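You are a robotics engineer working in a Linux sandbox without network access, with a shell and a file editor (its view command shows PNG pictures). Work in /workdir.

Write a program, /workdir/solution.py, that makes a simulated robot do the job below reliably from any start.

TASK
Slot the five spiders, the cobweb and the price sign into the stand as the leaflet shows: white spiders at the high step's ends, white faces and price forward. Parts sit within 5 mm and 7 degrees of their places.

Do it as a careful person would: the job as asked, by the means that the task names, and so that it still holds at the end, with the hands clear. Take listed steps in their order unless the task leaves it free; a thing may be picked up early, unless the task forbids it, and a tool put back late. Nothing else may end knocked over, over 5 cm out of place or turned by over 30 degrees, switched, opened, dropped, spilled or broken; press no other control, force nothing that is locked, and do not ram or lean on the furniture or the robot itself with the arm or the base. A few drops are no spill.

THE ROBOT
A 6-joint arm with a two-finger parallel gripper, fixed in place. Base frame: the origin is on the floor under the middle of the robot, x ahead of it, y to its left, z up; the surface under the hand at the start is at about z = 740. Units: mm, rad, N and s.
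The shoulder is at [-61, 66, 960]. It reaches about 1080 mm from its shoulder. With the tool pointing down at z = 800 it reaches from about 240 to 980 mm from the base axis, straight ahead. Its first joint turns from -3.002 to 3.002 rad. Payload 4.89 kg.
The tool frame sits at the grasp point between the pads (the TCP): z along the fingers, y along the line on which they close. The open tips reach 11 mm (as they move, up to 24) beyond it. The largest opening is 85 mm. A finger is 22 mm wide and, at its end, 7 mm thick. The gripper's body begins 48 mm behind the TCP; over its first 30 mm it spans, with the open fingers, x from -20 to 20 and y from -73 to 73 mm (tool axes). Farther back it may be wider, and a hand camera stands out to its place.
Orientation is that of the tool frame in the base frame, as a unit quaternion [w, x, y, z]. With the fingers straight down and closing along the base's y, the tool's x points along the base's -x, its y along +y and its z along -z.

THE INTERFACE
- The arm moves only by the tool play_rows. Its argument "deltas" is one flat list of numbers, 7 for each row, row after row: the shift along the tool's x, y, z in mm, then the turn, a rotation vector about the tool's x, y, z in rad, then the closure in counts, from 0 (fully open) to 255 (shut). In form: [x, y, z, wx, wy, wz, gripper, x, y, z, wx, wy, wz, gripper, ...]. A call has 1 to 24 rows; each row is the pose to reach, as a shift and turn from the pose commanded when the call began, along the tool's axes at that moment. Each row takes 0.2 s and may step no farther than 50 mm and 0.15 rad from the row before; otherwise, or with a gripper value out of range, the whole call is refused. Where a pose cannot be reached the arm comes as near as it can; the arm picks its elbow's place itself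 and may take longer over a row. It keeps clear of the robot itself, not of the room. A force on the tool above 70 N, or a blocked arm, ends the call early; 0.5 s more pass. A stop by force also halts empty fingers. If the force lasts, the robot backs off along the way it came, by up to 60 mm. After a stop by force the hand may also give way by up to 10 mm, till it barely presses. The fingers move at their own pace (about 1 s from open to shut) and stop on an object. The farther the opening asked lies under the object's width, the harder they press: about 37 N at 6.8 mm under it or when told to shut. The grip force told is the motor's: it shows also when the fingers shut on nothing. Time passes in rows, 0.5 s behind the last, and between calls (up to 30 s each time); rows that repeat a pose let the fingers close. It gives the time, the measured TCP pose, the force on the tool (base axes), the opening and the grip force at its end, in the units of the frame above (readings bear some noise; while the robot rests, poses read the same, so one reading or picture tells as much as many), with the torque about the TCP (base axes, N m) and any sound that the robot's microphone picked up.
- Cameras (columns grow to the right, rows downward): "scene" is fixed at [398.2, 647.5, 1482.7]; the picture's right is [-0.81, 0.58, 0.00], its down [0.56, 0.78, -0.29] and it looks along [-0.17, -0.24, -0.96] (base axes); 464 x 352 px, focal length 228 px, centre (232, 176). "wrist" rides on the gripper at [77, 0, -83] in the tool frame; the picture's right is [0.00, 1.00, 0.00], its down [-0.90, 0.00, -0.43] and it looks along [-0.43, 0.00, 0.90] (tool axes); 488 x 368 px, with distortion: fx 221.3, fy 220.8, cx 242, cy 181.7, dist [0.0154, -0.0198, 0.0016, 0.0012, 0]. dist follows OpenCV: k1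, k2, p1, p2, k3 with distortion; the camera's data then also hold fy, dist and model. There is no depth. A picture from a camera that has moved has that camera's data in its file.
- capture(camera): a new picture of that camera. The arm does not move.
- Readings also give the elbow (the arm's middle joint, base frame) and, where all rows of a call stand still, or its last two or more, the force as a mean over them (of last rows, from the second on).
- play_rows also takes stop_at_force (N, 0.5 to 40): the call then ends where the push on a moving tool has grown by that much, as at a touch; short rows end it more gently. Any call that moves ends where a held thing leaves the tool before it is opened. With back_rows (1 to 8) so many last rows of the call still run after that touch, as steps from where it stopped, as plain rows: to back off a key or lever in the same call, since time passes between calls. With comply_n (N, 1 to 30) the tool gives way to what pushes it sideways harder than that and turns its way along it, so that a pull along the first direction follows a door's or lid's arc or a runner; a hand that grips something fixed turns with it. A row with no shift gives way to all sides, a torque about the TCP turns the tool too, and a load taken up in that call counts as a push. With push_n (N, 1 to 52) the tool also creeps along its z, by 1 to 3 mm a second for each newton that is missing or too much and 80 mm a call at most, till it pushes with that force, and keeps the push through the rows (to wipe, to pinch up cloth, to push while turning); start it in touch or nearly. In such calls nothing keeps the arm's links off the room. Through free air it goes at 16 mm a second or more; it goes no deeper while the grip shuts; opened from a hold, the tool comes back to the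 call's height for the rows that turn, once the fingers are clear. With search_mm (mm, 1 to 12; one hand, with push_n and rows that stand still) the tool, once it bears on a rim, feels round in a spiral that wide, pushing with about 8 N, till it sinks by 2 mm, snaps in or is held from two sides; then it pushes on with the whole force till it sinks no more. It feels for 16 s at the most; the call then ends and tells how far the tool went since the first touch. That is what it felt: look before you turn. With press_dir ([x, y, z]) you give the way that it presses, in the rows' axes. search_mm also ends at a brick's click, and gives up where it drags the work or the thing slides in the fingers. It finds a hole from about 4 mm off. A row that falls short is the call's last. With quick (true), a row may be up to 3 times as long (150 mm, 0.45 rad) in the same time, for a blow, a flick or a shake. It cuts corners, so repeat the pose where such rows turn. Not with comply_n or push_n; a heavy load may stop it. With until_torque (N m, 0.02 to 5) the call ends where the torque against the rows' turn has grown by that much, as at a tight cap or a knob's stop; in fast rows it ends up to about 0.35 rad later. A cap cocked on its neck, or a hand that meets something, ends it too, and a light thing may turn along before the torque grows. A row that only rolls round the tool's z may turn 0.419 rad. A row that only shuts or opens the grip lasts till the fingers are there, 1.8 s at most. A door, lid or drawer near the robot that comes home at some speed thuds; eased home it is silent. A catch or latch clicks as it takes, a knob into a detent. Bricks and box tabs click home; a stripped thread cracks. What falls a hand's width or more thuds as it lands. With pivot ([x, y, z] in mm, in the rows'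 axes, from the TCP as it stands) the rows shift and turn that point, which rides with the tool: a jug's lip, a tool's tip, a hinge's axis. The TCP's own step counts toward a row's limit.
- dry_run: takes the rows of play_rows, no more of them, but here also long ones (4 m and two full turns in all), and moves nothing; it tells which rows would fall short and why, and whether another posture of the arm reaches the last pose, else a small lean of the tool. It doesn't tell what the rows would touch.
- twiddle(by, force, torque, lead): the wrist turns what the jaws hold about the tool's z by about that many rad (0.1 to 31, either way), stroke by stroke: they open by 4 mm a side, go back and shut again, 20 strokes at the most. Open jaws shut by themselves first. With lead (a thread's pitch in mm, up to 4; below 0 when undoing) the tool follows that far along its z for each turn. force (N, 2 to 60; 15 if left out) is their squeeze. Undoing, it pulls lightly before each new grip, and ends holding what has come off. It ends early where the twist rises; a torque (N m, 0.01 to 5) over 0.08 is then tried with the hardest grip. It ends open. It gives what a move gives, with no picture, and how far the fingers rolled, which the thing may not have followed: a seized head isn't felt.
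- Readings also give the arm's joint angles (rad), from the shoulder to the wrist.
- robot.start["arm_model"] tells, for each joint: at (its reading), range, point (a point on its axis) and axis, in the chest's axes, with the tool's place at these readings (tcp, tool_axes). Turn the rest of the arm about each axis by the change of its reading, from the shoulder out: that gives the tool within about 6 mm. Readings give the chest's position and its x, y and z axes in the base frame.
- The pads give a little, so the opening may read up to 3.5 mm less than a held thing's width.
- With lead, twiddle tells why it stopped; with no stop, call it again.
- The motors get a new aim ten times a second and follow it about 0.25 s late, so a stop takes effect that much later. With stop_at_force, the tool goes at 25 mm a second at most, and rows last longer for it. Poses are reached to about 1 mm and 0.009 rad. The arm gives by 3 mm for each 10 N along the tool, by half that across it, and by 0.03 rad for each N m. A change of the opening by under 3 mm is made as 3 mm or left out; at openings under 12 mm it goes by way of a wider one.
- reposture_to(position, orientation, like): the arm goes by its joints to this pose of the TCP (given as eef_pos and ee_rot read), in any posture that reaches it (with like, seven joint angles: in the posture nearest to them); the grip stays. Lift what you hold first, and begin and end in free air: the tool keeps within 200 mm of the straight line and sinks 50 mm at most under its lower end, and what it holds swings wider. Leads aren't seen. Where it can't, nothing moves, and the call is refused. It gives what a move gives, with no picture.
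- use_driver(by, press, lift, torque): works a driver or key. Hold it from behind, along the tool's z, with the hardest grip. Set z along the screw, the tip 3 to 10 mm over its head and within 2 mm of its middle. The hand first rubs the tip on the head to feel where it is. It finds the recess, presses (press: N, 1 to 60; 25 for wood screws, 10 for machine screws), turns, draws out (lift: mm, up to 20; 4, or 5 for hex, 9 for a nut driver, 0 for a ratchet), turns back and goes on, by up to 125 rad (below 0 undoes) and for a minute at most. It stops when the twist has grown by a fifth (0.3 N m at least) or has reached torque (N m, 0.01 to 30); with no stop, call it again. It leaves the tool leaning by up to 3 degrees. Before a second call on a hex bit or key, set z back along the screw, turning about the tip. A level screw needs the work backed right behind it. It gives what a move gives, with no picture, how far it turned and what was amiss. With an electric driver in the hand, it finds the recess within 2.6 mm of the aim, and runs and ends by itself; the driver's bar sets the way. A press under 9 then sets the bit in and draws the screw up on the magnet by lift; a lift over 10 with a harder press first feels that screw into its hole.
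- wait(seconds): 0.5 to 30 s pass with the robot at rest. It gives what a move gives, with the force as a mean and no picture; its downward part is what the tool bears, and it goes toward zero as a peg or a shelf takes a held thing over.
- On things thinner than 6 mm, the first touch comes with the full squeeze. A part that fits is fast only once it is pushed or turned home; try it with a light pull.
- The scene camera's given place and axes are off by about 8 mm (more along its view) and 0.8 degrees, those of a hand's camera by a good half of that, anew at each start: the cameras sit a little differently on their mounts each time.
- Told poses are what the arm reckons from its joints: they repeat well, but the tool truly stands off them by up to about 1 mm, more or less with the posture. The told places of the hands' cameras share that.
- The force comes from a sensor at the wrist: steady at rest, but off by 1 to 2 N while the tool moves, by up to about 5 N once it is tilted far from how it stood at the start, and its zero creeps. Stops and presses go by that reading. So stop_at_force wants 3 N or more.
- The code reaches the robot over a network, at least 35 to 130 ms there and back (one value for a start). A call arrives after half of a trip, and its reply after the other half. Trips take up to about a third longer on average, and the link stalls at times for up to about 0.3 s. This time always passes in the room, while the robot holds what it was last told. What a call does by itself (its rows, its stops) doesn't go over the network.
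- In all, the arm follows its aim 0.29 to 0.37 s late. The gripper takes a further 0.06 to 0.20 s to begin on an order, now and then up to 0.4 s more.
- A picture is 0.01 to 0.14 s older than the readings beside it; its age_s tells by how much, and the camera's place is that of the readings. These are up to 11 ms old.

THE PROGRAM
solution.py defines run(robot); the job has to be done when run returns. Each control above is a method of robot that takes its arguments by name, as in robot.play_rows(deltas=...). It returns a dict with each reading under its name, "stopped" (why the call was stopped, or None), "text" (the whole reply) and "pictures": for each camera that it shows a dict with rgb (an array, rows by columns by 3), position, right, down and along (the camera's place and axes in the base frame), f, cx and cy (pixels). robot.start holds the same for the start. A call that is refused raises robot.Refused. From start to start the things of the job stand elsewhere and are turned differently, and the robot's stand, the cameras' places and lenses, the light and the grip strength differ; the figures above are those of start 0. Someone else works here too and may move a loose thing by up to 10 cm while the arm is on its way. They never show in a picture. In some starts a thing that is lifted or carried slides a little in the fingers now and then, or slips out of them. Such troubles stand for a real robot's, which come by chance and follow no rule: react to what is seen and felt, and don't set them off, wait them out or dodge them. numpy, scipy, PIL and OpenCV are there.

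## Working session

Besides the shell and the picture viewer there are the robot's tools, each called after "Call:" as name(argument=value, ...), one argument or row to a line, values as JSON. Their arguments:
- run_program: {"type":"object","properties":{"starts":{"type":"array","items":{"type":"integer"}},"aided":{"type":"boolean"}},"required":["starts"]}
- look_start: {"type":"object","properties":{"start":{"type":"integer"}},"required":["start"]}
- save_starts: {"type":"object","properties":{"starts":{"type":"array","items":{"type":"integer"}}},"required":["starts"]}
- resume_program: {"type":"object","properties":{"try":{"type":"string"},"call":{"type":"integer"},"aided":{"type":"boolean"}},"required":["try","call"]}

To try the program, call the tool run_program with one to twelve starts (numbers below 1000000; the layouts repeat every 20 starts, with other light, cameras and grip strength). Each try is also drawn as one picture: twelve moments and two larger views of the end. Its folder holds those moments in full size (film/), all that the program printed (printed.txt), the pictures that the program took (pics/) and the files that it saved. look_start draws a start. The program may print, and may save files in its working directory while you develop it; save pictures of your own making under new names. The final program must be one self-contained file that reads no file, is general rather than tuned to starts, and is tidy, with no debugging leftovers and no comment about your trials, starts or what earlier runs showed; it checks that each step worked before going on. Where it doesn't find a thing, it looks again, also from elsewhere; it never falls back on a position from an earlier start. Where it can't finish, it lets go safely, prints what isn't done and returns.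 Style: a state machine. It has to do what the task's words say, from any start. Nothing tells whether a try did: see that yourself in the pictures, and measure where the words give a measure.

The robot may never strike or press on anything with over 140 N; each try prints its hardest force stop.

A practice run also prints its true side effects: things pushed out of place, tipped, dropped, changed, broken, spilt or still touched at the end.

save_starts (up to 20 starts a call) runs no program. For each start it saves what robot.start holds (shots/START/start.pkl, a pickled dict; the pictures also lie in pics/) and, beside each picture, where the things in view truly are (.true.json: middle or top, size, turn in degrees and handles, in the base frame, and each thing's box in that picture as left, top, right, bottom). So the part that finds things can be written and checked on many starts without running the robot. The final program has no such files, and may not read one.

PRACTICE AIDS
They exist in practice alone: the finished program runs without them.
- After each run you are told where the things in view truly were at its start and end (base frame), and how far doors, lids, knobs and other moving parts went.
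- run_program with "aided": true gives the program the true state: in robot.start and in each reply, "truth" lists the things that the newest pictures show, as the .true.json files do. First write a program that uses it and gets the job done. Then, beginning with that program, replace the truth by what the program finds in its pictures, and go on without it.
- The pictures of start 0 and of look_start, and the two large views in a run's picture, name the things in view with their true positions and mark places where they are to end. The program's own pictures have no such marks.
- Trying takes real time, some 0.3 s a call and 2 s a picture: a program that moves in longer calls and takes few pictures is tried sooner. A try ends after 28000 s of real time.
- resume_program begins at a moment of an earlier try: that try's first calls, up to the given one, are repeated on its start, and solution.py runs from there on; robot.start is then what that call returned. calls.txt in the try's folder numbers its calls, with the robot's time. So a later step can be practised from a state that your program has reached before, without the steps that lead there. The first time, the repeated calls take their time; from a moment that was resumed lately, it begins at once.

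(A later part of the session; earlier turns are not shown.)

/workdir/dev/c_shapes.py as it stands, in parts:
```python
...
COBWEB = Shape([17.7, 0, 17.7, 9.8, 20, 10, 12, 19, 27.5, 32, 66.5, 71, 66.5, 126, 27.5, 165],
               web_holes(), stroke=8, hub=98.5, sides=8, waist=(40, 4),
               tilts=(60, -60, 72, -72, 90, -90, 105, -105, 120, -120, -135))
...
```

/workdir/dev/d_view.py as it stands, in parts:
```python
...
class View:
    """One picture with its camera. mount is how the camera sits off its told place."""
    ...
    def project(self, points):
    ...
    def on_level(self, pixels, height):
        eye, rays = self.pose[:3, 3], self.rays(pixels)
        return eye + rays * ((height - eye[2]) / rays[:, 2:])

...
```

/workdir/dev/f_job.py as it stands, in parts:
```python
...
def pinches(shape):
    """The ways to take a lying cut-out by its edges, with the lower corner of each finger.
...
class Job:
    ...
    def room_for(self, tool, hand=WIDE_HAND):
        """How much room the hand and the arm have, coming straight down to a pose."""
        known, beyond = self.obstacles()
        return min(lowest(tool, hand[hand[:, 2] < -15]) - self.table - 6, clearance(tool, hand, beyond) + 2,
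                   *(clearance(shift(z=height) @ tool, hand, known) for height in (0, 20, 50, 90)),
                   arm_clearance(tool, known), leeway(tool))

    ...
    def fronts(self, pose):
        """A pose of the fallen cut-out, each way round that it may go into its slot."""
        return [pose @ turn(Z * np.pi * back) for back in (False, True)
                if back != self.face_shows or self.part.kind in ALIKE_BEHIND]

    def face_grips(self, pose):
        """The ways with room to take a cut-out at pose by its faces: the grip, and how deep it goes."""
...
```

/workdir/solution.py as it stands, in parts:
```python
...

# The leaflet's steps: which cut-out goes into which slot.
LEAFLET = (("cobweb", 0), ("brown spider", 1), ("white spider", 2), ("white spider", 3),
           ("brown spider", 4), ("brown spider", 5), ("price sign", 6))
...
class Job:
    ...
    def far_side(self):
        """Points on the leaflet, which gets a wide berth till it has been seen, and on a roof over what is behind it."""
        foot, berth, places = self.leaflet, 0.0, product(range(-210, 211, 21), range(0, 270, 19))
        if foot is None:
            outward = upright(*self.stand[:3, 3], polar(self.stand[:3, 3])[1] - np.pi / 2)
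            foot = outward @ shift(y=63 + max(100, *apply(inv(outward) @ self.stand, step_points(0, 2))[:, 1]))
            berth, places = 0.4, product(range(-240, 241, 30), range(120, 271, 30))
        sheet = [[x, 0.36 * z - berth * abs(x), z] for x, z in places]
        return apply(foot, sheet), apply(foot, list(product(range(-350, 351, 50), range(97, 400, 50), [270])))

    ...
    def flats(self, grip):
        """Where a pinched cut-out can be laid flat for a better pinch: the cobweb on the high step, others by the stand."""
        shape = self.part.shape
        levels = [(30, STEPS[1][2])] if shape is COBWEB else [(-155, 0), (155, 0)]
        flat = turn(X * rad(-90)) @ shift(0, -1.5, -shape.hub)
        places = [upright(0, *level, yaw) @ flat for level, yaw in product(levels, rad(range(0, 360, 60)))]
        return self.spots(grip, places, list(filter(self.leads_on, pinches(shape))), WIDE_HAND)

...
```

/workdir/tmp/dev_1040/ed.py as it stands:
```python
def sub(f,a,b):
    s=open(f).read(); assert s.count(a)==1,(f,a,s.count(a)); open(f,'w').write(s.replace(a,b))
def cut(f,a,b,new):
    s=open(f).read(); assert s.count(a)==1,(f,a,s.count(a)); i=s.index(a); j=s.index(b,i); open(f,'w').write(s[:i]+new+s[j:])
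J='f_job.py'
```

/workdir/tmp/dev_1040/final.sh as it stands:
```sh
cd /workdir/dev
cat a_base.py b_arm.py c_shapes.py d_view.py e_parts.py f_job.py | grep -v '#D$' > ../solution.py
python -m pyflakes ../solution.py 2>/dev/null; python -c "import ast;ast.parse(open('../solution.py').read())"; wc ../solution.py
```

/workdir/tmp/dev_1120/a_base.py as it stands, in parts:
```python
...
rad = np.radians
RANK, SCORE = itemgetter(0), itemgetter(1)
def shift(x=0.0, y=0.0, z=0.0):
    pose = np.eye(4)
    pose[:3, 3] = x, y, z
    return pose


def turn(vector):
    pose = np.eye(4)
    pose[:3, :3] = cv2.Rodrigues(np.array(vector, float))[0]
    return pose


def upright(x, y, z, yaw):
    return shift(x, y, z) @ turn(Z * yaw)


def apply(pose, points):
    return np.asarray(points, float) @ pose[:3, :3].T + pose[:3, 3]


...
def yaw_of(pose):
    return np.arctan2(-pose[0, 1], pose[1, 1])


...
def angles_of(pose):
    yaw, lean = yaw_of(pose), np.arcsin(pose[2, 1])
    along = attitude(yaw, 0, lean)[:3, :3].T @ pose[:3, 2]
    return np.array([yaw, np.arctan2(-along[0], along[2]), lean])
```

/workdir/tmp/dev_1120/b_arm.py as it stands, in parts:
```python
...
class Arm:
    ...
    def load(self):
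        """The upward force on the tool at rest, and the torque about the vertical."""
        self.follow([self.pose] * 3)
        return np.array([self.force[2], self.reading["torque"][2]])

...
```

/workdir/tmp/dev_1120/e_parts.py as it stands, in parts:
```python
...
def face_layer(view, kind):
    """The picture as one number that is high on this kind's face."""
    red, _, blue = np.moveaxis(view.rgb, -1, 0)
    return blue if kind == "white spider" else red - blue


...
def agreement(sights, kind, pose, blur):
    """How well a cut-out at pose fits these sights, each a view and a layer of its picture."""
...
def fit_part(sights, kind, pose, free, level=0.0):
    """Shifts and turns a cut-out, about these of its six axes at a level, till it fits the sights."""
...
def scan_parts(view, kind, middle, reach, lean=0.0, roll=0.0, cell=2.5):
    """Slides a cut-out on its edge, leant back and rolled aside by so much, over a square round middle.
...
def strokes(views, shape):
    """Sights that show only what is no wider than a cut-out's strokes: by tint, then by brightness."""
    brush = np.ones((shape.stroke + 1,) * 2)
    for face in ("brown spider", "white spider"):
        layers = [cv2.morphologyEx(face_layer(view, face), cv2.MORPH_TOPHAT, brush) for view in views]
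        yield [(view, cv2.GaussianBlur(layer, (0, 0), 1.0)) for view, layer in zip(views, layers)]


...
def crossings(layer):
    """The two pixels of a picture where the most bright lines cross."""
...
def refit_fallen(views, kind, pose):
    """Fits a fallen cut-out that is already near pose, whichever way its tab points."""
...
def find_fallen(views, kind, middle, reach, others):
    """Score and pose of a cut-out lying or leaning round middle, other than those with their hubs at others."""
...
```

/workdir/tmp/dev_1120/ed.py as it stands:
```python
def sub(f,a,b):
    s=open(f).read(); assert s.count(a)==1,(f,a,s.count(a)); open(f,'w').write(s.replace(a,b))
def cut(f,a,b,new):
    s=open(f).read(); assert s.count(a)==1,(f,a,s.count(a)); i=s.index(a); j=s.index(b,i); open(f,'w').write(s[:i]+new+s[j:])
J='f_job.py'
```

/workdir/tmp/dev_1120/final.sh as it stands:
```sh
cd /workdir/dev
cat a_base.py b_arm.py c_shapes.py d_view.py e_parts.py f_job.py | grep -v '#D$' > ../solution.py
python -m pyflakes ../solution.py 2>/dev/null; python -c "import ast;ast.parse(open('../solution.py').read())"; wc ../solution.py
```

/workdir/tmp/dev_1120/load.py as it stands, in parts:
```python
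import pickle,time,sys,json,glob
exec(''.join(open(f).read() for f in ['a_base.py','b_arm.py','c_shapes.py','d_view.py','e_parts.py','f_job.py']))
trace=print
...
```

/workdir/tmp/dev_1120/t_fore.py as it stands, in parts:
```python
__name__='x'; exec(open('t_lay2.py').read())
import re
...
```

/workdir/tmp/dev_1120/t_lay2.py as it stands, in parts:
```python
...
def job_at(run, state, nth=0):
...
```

View /workdir/tmp/a.png

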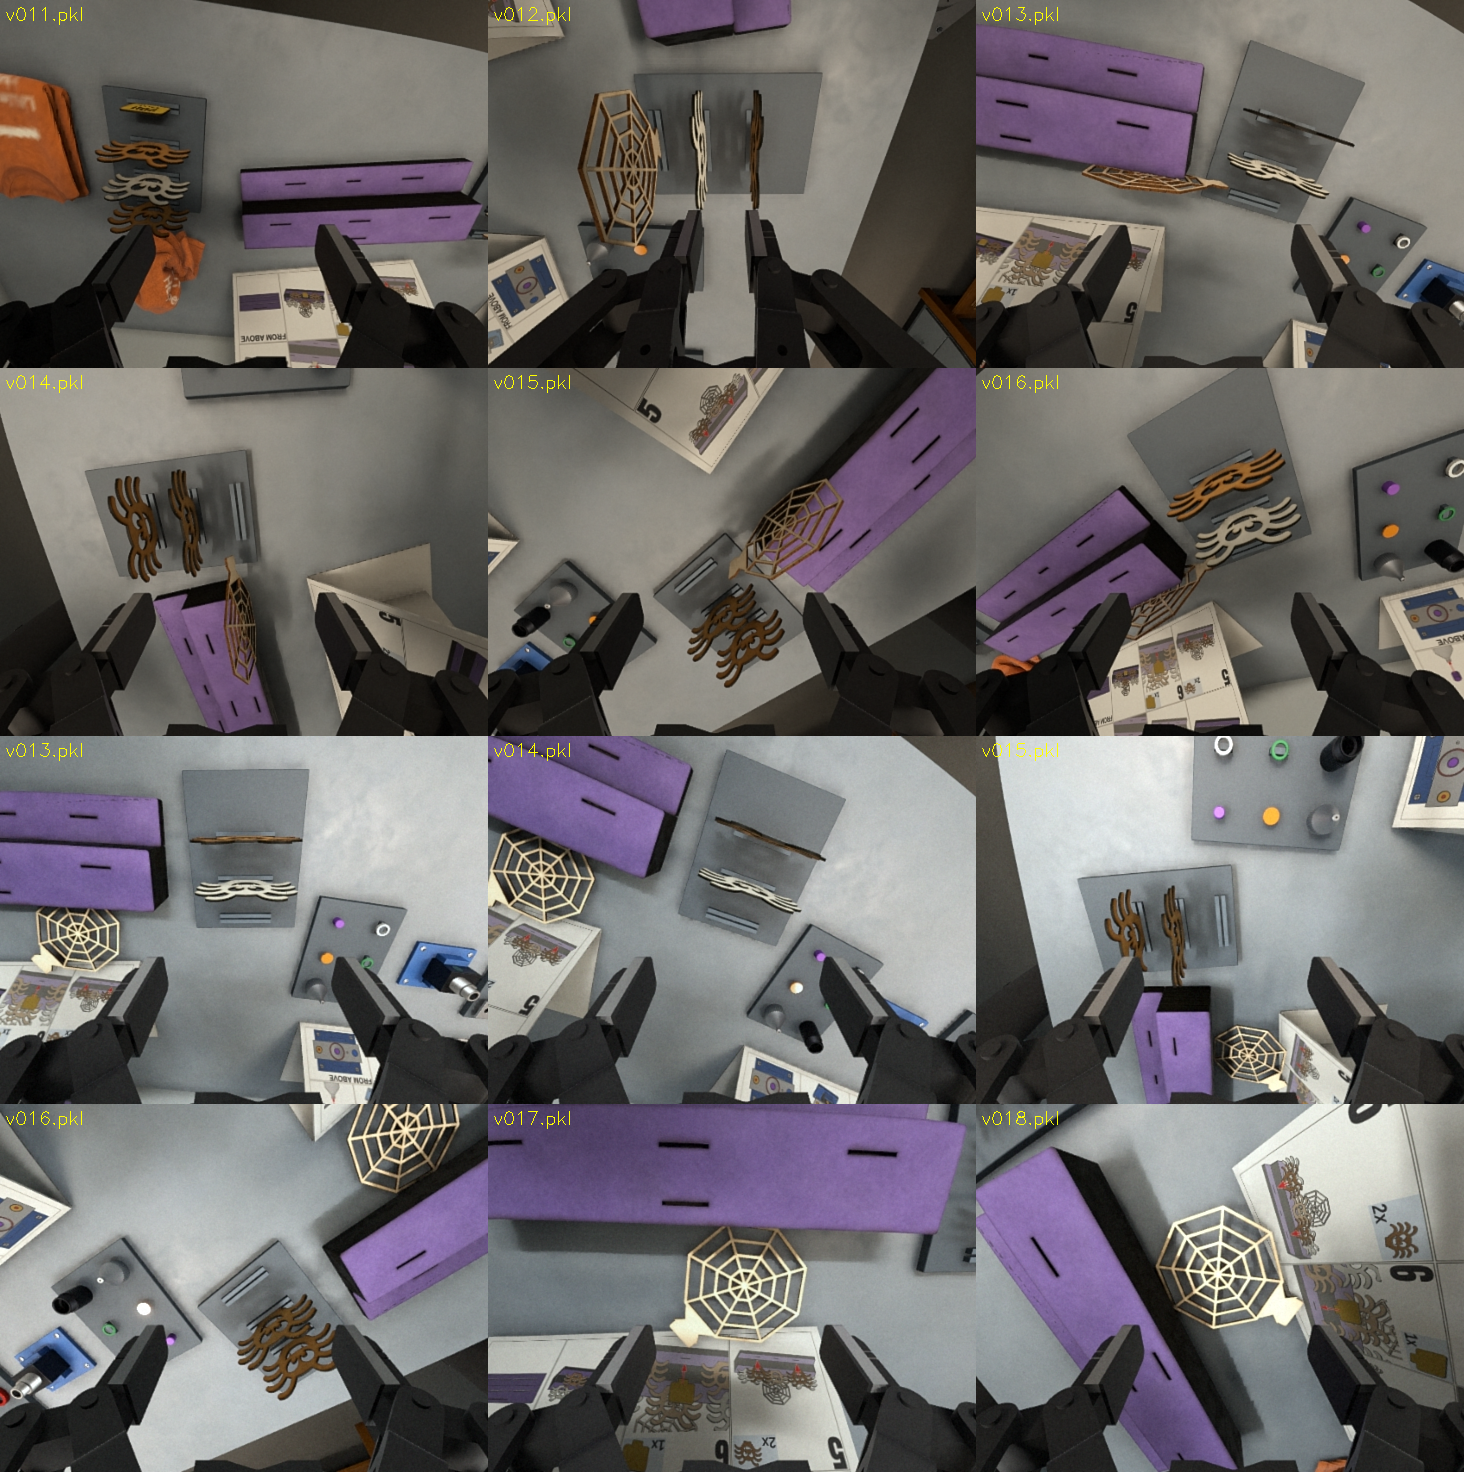

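```bash
cd /workdir/dev; grep -n "^def strokes" -A14 e_parts.py | cut -c1-150; grep -n "^def face_layer" -A14 e_parts.py | cut -c1-150; grep -n "^def telling_layer" -A16 e_parts.py | cut -c1-150; cat > t_y.py <<'E'
exec(open('load.py').read())
ds=[pickle.load(open('../runs/072_start242/v%03d.pkl'%k,'rb')) for k in range(13,20)]
views=[View(x['pic'],x['mount']) for x in ds]
hub=np.array([276.,787,806])
ims=[]
for v in views[:4]:
    print(v.project(hub).round())
    for s in strokes([v],COBWEB):
        for view,layer in s: print('   ',crossings(layer).tolist())
    l=face_layer(v,'cobweb'); print('  face',crossings(np.float32(l)).tolist(), l.min(), l.max())
    ims.append(np.hstack([np.clip(layer*255/np.percentile(layer,99.5),0,255),np.clip((l-l.min())*255/np.ptp(l),0,255)]))
cv2.imwrite('/workdir/tmp/a.png',np.vstack(ims[:3]))
E
python t_y.py
```

```text
201:def strokes(views, shape):
202-    """Sights that show only what is no wider than a cut-out's strokes: by tint, then by brightness."""
203-    brush = np.ones((shape.stroke + 1,) * 2)
204-    for face in ("brown spider", "white spider"):
205-        layers = [cv2.morphologyEx(face_layer(view, face), cv2.MORPH_TOPHAT, brush) for view in views]
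206-        yield [(view, cv2.GaussianBlur(layer, (0, 0), 1.0)) for view, layer in zip(views, layers)]
207-
208-
209-def lying_guesses(views, kind, middle, reach):
210-    """Score, sights and pose of each way that a cut-out may lie round middle."""
211-    shape = SHAPES[kind]
212-    for sights in strokes(views, shape):
213-        for view, layer in sights:
214-            for pose in scan_fallen(view, layer, shape, middle, reach):
215-                ray = (pose - view.pose)[:3, 3] / (pose - view.pose)[2, 3]
8:def face_layer(view, kind):
9-    """The picture as one number that is high on this kind's face."""
10-    red, _, blue = np.moveaxis(view.rgb, -1, 0)
11-    return blue if kind == "white spider" else red - blue
12-
13-
14-def likeness(values, cover):
15-    values, cover = values - values.mean(), cover - cover.mean()
16-    return values @ cover / (np.linalg.norm(cover) * np.sqrt(values @ values + 9 * len(values)))
17-
18-
19-def face_value(view, layer, kind, pose):
20-    """A layer's usual value on the face of a cut-out at pose."""
21-    points, cover = SHAPES[kind].template(2, 2, 1.5)
22-    return np.median(view.sample(layer, apply(pose, points[cover > 0.85 * cover.max()])))
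25:def telling_layer(view, kind, pose):
26-    """The mix of a picture's colours that best tells the face at pose from what is round it."""
27-    tints = view.red / 0.12, view.blue / 0.15, np.log(view.light) / 0.7
28-    unlike = sum((tint - face_value(view, tint, kind, pose)) ** 2 for tint in tints)
29-    layers = np.array([100 / (1 + unlike), *np.moveaxis(view.rgb, -1, 0)], np.float32)
30-    points, cover = SHAPES[kind].template(2, 2, 1.5)
31-    values = np.array([view.sample(layer, apply(pose, points)) for layer in layers])
32-    spread = np.cov(values, cover)
33-    mix = np.linalg.solve(spread[:4, :4] + 20 * np.eye(4), spread[:4, 4])
34-    return np.tensordot(mix / (np.linalg.norm(mix) + 1e-9), layers, 1)
35-
36-
37-def face_tints(views, kind, pose):
38-    """How red and how blue the face at pose is, in the picture that faces it best."""
39-    view = min(views, key=lambda view: apply(inv(pose), view.pose[:3, 3])[1])
40-    return (face_value(view, layer, kind, pose) for layer in (view.red, view.blue))
41-
[198. 181.]
    [[60, 262], [232, 183]]
    [[95, 264], [120, 236]]
  face [[440, 301], [470, 266]] -91.4857 144.16191
[240. 236.]
    [[139, 181], [131, 133]]
    [[136, 141], [145, 186]]
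  face [[139, 181], [136, 124]] -24.223923 63.22045
[276. 174.]
    [[295, 186], [321, 179]]
    [[322, 170], [274, 264]]
  face [[249, 287], [263, 273]] -81.44446 173.33958
[202. 219.]
    [[248, 118], [216, 131]]
    [[247, 169], [167, 254]]
  face [[249, 118], [279, 102]] -59.2057 177.6933[ WARN:0@16.910] global loadsave.cpp:1063 imwrite_ Unsupported depth image for selected encoder is fallbacked to CV_8U.
```

View /workdir/tmp/a.png

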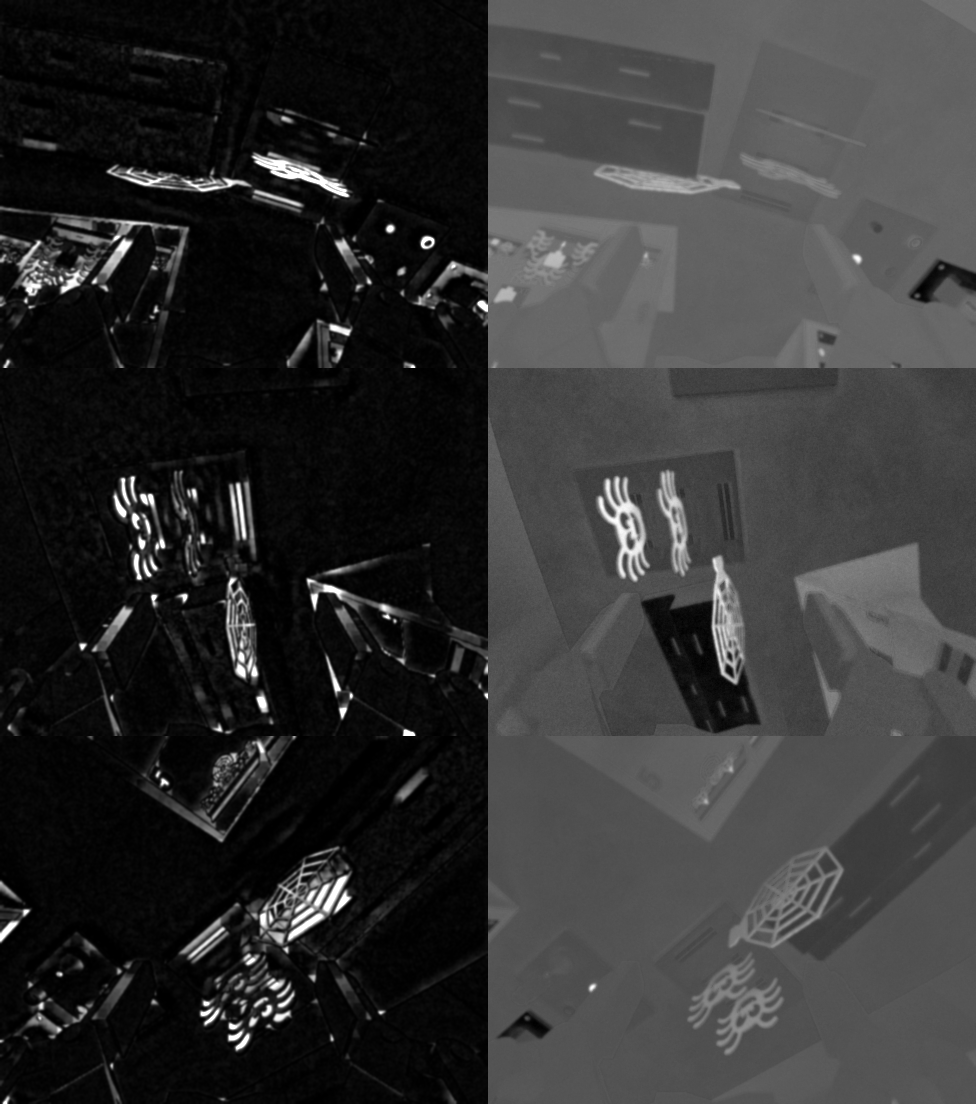

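```bash
cd /workdir/dev; cat > t_y.py <<'E'
__name__='x'
src=open('load.py').read().replace("for f in ['a_base.py'","for f in ['a_base.py'").replace("open(f).read()","open(f).read().replace('np.argsort(-score[v, u])[:2]','np.argsort(-score[v, u])[:NC]').replace('np.ones((25, 25))))\\n    return np.column_stack([u, v])','np.ones((WIN, WIN))))\\n    return np.column_stack([u, v])')")
exec(src)
exec(open('t_lay2.py').read().split('\n',1)[1])
ds=[pickle.load(open('../runs/072_start242/v%03d.pkl'%k,'rb')) for k in range(13,23)]
views=[View(x['pic'],x['mount']) for x in ds]
WIN=int(sys.argv[1]); NC=10
for s in strokes([views[2]],COBWEB):
    for view,layer in s: print('   ',crossings(layer).tolist())
NC=5
t=time.time()
sc,pose=find_fallen(views[:3],'cobweb',np.array([240.,825,740.8]),160,[])
print(sc,time.time()-t, apply(pose,Z*82.5), pose[:3,2])
if sc>0.6:
    j=job_at('072_start242','search',0); j.fallen=pose
    for p in j.fronts(pose): print([(np.degrees(angles_of(g)).round(),d) for g,d in j.face_grips(p)])
    print([round(j.room_for(pose@g)) for g in pinches(COBWEB)])
E
python t_y.py 25 > /tmp/y0.txt 2>&1 & python t_y.py 13 > /tmp/y1.txt 2>&1; wait; cat /tmp/y0.txt /tmp/y1.txt | cut -c1-220; grep -n "^FOUND" *.py
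```

```text
    [[295, 186], [321, 179], [327, 149], [248, 293], [342, 141], [219, 273], [274, 275], [251, 267], [331, 122], [267, 195]]
    [[322, 170], [274, 264], [291, 193], [274, 185], [257, 285], [218, 287], [254, 233], [269, 217], [279, 166], [259, 13]]
    cand 0.16 0.25 [221.82 794.81 852.59] 92.0
    cand 0.14 0.23 [181.74 809.95 850.26] 59.0
    cand 0.25 0.27 [134.93 779.48 835.28] 98.0
    cand 0.21 0.25 [101.09 805.44 824.41] 99.0
    cand 0.09 0.31 [315.63 748.12 856.5 ] 83.0
    cand 0.26 0.24 [188.47 877.31 843.89] 41.0
    cand 0.1 0.21 [110.48 809.61 855.81] 90.0
    cand 0.26 0.31 [426.86 822.71 781.88] 100.0
0.310731317416894 79.52706861495972 [434.55 825.41 768.1 ] [-0.48 -0.17  0.86]
    [[295, 186], [321, 179], [316, 168], [310, 189], [311, 176], [327, 149], [248, 293], [342, 141], [219, 273], [274, 275]]
    [[322, 170], [274, 264], [312, 167], [291, 193], [274, 185], [257, 285], [302, 188], [272, 256], [287, 185], [296, 166]]
    cand 0.16 0.25 [221.82 794.81 852.59] 92.0
    cand 0.14 0.23 [181.74 809.95 850.26] 59.0
    cand 0.26 0.3 [ 98.81 824.68 857.98] 95.0
    cand 0.25 0.27 [134.93 779.48 835.28] 98.0
    cand 0.17 0.29 [140.59 742.54 798.56] 77.0
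    cand 0.09 0.31 [315.63 748.12 856.5 ] 83.0
    cand 0.25 0.37 [ 79.72 832.21 839.19] 61.0
    cand 0.1 0.21 [110.48 809.61 855.81] 90.0
0.37435604168801256 78.37142586708069 [ 81.33 824.07 825.51] [-0.1   0.51  0.85]
e_parts.py:5:FOUND = {"cobweb": 0.48, "brown spider": 0.58, "white spider": 0.58, "price sign": 0.77}    # after a fall
```

```bash
cd /workdir/dev; grep -n "^def scan_parts" -A34 e_parts.py | cut -c1-150; cat > t_y.py <<'E'
__name__='x'
exec(open('t_lay2.py').read())
ds=[pickle.load(open('../runs/072_start242/v%03d.pkl'%k,'rb')) for k in range(13,23)]
views=[View(x['pic'],x['mount']) for x in ds][:3]
t=time.time(); middle=np.array([240.,825,740.8]); kind='cobweb'
sights = [(view, cv2.GaussianBlur(face_layer(view, kind), (0, 0), 1.0)) for view in views]
G=[]
for view, lean in product(views, rad(range(0,33,8))):
    for pose in scan_parts(view, kind, middle - Z * 32, 120, lean, 0)[:3]:
        G.append((agreement(sights, kind, pose, 3.0), pose))
G.sort(key=RANK,reverse=True); print(time.time()-t)
for a,pose in G[:4]:
    p,_=fit_part(sights, kind, pose, range(6), COBWEB.hub); p,sc=refit_fallen(views,kind,p)
    print(round(a,2),apply(pose,Z*98.5).round(),round(sc,2),apply(p,Z*82.5).round(),p[:3,2].round(2),round(time.time()-t))
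    if sc>0.6:
        j=job_at('072_start242','search',0); j.fallen=p
        for q in j.fronts(p): print([(np.degrees(angles_of(g)).round().tolist(),d) for g,d in j.face_grips(q)])
        print([round(j.room_for(p@g)) for g in pinches(COBWEB)]); break
E
python t_y.py | cut -c1-260
```

```text
113:def scan_parts(view, kind, middle, reach, lean=0.0, roll=0.0, cell=2.5):
114-    """Slides a cut-out on its edge, leant back and rolled aside by so much, over a square round middle.
115-
116-    Gives the best poses.
117-    """
118-    points, cover = SHAPES[kind].template(5, 5 if kind == "cobweb" else 7, 3.0)
119-    leant = turn(X * -lean) @ turn(Y * roll)
120-    leant[2, 3] = -apply(leant, SHAPES[kind].outline[:, [0, 0, 1]] * [1, 0, 1])[:, 2].min()
121-    points = apply(leant, points)
122-    points[:, 2] = points[:, 2].round()
123-    cover = (cover - cover.mean()) / np.linalg.norm(cover - cover.mean())
124-    count, border = 2 * int(reach / cell), int(np.hypot(*points.T[:2]).max() / cell) + 2
125-    line = (np.arange(count + 2 * border) - count / 2 - border) * cell
126-    ground = np.stack([*np.meshgrid(line, line, indexing="ij"), np.zeros((len(line),) * 2)], -1) + middle
127-    layer = cv2.GaussianBlur(face_layer(view, kind), (0, 0), 0.8)
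128-    levels = {z: view.sample(layer, ground + Z * z) for z in set(points[:, 2])}
129-    squares = {z: level * level for z, level in levels.items()}
130-    ground = ground[border:-border, border:-border]
131-    to_eye = view.pose[:3, 3] - ground
132-    best, best_yaw = np.zeros((2, count, count))
133-    for yaw in rad(np.arange(0, 360, 4)):
134-        facing = -to_eye @ (turn(Z * yaw) @ leant)[:3, 1] > (0.15 + 0.6 * lean) * to_eye[..., 2]
135-        if facing.mean() < 0.05:
136-            continue
137-        total, square, match = np.zeros((3, count, count), np.float32)
138-        steps = np.round(apply(turn(Z * yaw), points)[:, :2] / cell).astype(int) + border
139-        for (i, j), z, weight in zip(steps, points[:, 2], cover):
140-            window = np.s_[i:i + count, j:j + count]
141-            total += levels[z][window]
142-            square += squares[z][window]
143-            match += weight * levels[z][window]
144-        score = facing * match / np.sqrt(np.abs(square - total ** 2 / len(cover)) + 25 * len(cover))
145-        best_yaw[score > best] = yaw
146-        best = np.maximum(best, score)
147-    peaks = np.argwhere((best == cv2.dilate(best, np.ones((11, 11)))) & (best > 0.25))
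26.657690286636353
0.25 [355. 814. 803.] 0.3 [350. 808. 795.] [0.15 0.25 0.96] 34
0.25 [330. 829. 803.] 0.3 [331. 817. 801.] [0.1  0.3  0.95] 41
0.24 [257. 853. 803.] 0.27 [253. 851. 787.] [0.02 0.3  0.95] 48
0.24 [324. 822. 806.] 0.28 [328. 814. 795.] [0.03 0.18 0.98] 56
```

```bash
cd /workdir/dev; sed -n 147,152p e_parts.py; cat > t_y.py <<'E'
__name__='x'
exec(open('t_lay2.py').read())
ds=[pickle.load(open('../runs/072_start242/v%03d.pkl'%k,'rb')) for k in range(13,23)]
views=[View(x['pic'],x['mount']) for x in ds][:3]
t=time.time(); middle=np.array([240.,825,740.8]); kind='cobweb'
print(views[2].on_level([298,159],806), views[2].pose[:3,3])
sights = [(view, cv2.GaussianBlur(face_layer(view, kind), (0, 0), 1.0)) for view in views]
for lean in rad([8,16]):
    for pose in scan_parts(views[2], kind, middle - Z * 32, 120, lean, 0)[:3]:
        print(np.degrees(lean),apply(pose,Z*98.5).round(),np.degrees(yaw_of(pose)).round(),[round(agreement([s], kind, pose, 3.0),2) for s in sights])
hub=views[2].on_level([298,159],807)[0]
pose=upright(*hub,rad(146))@turn(X*rad(-9))@shift(z=-98.5)
print([round(agreement([s], kind, pose, 3.0),2) for s in sights])
p,_=fit_part(sights, kind, pose, range(6), COBWEB.hub); p,sc=refit_fallen(views,kind,p)
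print(round(sc,2),apply(p,Z*82.5).round(),apply(p,Z*98.5).round(),p[:3,2].round(2),np.degrees(np.arccos(-p[2,1])))
j=job_at('072_start242','search',0); j.fallen=p
for q in j.fronts(p): print([(np.degrees(angles_of(g)).round().tolist(),d) for g,d in j.face_grips(q)])
print([round(j.room_for(p@g)) for g in pinches(COBWEB)])
E
python t_y.py | cut -c1-260
```

```text
    peaks = np.argwhere((best == cv2.dilate(best, np.ones((11, 11)))) & (best > 0.25))
    peaks = sorted(map(tuple, peaks), key=lambda peak: -best[peak])[:8]
    return [upright(*ground[peak], best_yaw[peak]) @ leant for peak in peaks]


def find_parts(view, middle, reach, kinds):
[[298.45 763.59 806.  ]] [ 352.85  839.56 1069.55]
8.0 [202. 731. 806.] 180.0 [np.float64(0.18), np.float64(0.09), np.float64(0.24)]
8.0 [197. 804. 806.] 72.0 [np.float64(0.06), np.float64(-0.02), np.float64(0.29)]
8.0 [333. 706. 806.] -176.0 [np.float64(-0.13), np.float64(0.28), np.float64(0.25)]
16.0 [204. 723. 803.] -176.0 [np.float64(0.21), np.float64(0.14), np.float64(0.3)]
16.0 [113. 851. 803.] 16.0 [np.float64(-0.01), np.float64(0.35), np.float64(0.29)]
16.0 [271. 719. 803.] 148.0 [np.float64(-0.09), np.float64(0.18), np.float64(0.3)]
[np.float64(-0.14), np.float64(0.12), np.float64(0.17)]
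0.67 [286. 776. 807.] [298. 767. 811.] [ 0.77 -0.57  0.28] 80.1208257345375
[([180.0, -0.0, 0.0], 25), ([180.0, -0.0, 0.0], 19), ([180.0, -0.0, 0.0], 15), ([180.0, -0.0, 0.0], 11), ([180.0, 45.0, 0.0], 42), ([180.0, 45.0, 0.0], 33), ([180.0, 45.0, 0.0], 25), ([180.0, 45.0, 0.0], 19), ([180.0, 45.0, 0.0], 15), ([180.0, 45.0, 0.0], 11)]
[([180.0, -45.0, -0.0], 42), ([180.0, -45.0, -0.0], 33), ([180.0, -45.0, -0.0], 25), ([180.0, -45.0, -0.0], 19), ([180.0, -45.0, -0.0], 15), ([180.0, -45.0, -0.0], 11)]
[-162, -162, -202, -202, -240, -240, -267, -267, -281, -281, -282]
```

```bash
cd /workdir/dev; cat > t_y.py <<'E'
__name__='x'
exec(open('t_lay2.py').read())
def centres(layer):
    fine = layer - cv2.GaussianBlur(layer, (0, 0), 3)
    fine = np.tanh(fine / (np.percentile(fine, 98) + 1e-6))
    score = sum(np.roll(fine, (v, u), (0, 1)) * np.roll(fine, (-v, -u), (0, 1)) for v, u in product(range(0, 25, 2), range(-24, 25, 2)))
    v, u = np.nonzero(score == cv2.dilate(score, np.ones((25, 25))))
    o=np.argsort(-score[v, u])[:4]
    return np.column_stack([u, v,score[v,u]])[o].round()
for run,ks,hub in (('072_start242',range(13,23),[298,767,811]),('072_start233',range(13,19),None)):
  for k in ks:
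    x=pickle.load(open('../runs/%s/v%03d.pkl'%(run,k),'rb')); v=View(x['pic'],x['mount'])
    t=time.time()
    print(k,hub and v.project(np.array(hub,float)).round(),centres(cv2.GaussianBlur(face_layer(v,'cobweb'),(0,0),0.8)).tolist(),round(time.time()-t,2))
E
python t_y.py | cut -c1-200
```

```text
13 [174. 175.] [[443.0, 281.0, 85.0], [171.0, 182.0, 77.0], [137.0, 176.0, 68.0], [220.0, 182.0, 46.0]] 0.09
14 [242. 257.] [[143.0, 180.0, 86.0], [136.0, 139.0, 85.0], [170.0, 176.0, 70.0], [162.0, 143.0, 68.0]] 0.09
15 [296. 160.] [[332.0, 161.0, 84.0], [259.0, 273.0, 71.0], [304.0, 190.0, 71.0], [266.0, 259.0, 58.0]] 0.09
16 [183. 228.] [[227.0, 125.0, 105.0], [461.0, 245.0, 102.0], [264.0, 108.0, 93.0], [34.0, 297.0, 70.0]] 0.08
17 [179. 186.] [[320.0, 156.0, 81.0], [344.0, 167.0, 75.0], [307.0, 314.0, 73.0], [407.0, 276.0, 56.0]] 0.09
18 [325. 188.] [[387.0, 210.0, 87.0], [369.0, 199.0, 72.0], [325.0, 188.0, 67.0], [189.0, 290.0, 60.0]] 0.09
19 [330. 259.] [[278.0, 266.0, 74.0], [166.0, 234.0, 59.0], [169.0, 267.0, 57.0], [67.0, 215.0, 57.0]] 0.09
20 [199. 256.] [[341.0, 221.0, 100.0], [323.0, 232.0, 64.0], [301.0, 225.0, 63.0], [309.0, 209.0, 63.0]] 0.09
21 [317. 211.] [[220.0, 122.0, 85.0], [316.0, 191.0, 84.0], [213.0, 75.0, 83.0], [218.0, 104.0, 81.0]] 0.09
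22 [200. 127.] [[183.0, 152.0, 117.0], [187.0, 252.0, 78.0], [168.0, 190.0, 67.0], [34.0, 233.0, 60.0]] 0.09
13 None [[78.0, 197.0, 137.0], [340.0, 316.0, 88.0], [248.0, 102.0, 73.0], [224.0, 103.0, 65.0]] 0.09
14 None [[54.0, 138.0, 167.0], [70.0, 139.0, 70.0], [37.0, 137.0, 64.0], [54.0, 154.0, 63.0]] 0.14
15 None [[272.0, 319.0, 112.0], [452.0, 26.0, 100.0], [295.0, 80.0, 79.0], [149.0, 192.0, 68.0]] 0.13
16 None [[405.0, 26.0, 124.0], [371.0, 12.0, 64.0], [309.0, 239.0, 63.0], [289.0, 249.0, 60.0]] 0.15
17 None [[256.0, 181.0, 131.0], [231.0, 146.0, 67.0], [214.0, 174.0, 64.0], [289.0, 152.0, 61.0]] 0.2
18 None [[241.0, 169.0, 73.0], [278.0, 191.0, 60.0], [292.0, 156.0, 59.0], [266.0, 123.0, 57.0]] 0.11
```

```bash
cd /workdir/dev; cat > /tmp/p7.py <<'E'
from ed import *
sub(J,'''"""Points on the leaflet, which gets a wide berth till it has been seen, and on a roof over what is behind it."""''','''"""Points on the leaflet, with a wide berth till it has been seen, and on a roof over what is behind it."""''')
sub(J,'''"""Where a pinched cut-out can be laid flat for a better pinch: the cobweb on the high step, others by the stand."""''','''"""Where a pinched cut-out can lie flat for a better pinch: the cobweb on the high step, others on the table."""''')
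sub(J,'''# The leaflet's steps: which cut-out goes into which slot.
LEAFLET =''','''# The leaflet's steps: which cut-out goes into which slot.
LEAFLET =''')
E
PYTHONPATH=. python /tmp/p7.py; sh final.sh; python lint.py; grep -n "trace\|#D\|pickle\|open(" ../solution.py | head; cp -r /workdir/dev /workdir/tmp/dev_1250; cp ../solution.py /workdir/tmp/solution_1250.py
```

```text
 1856 11780 93009 ../solution.py
UNDEFINED set()
1857 lines
```

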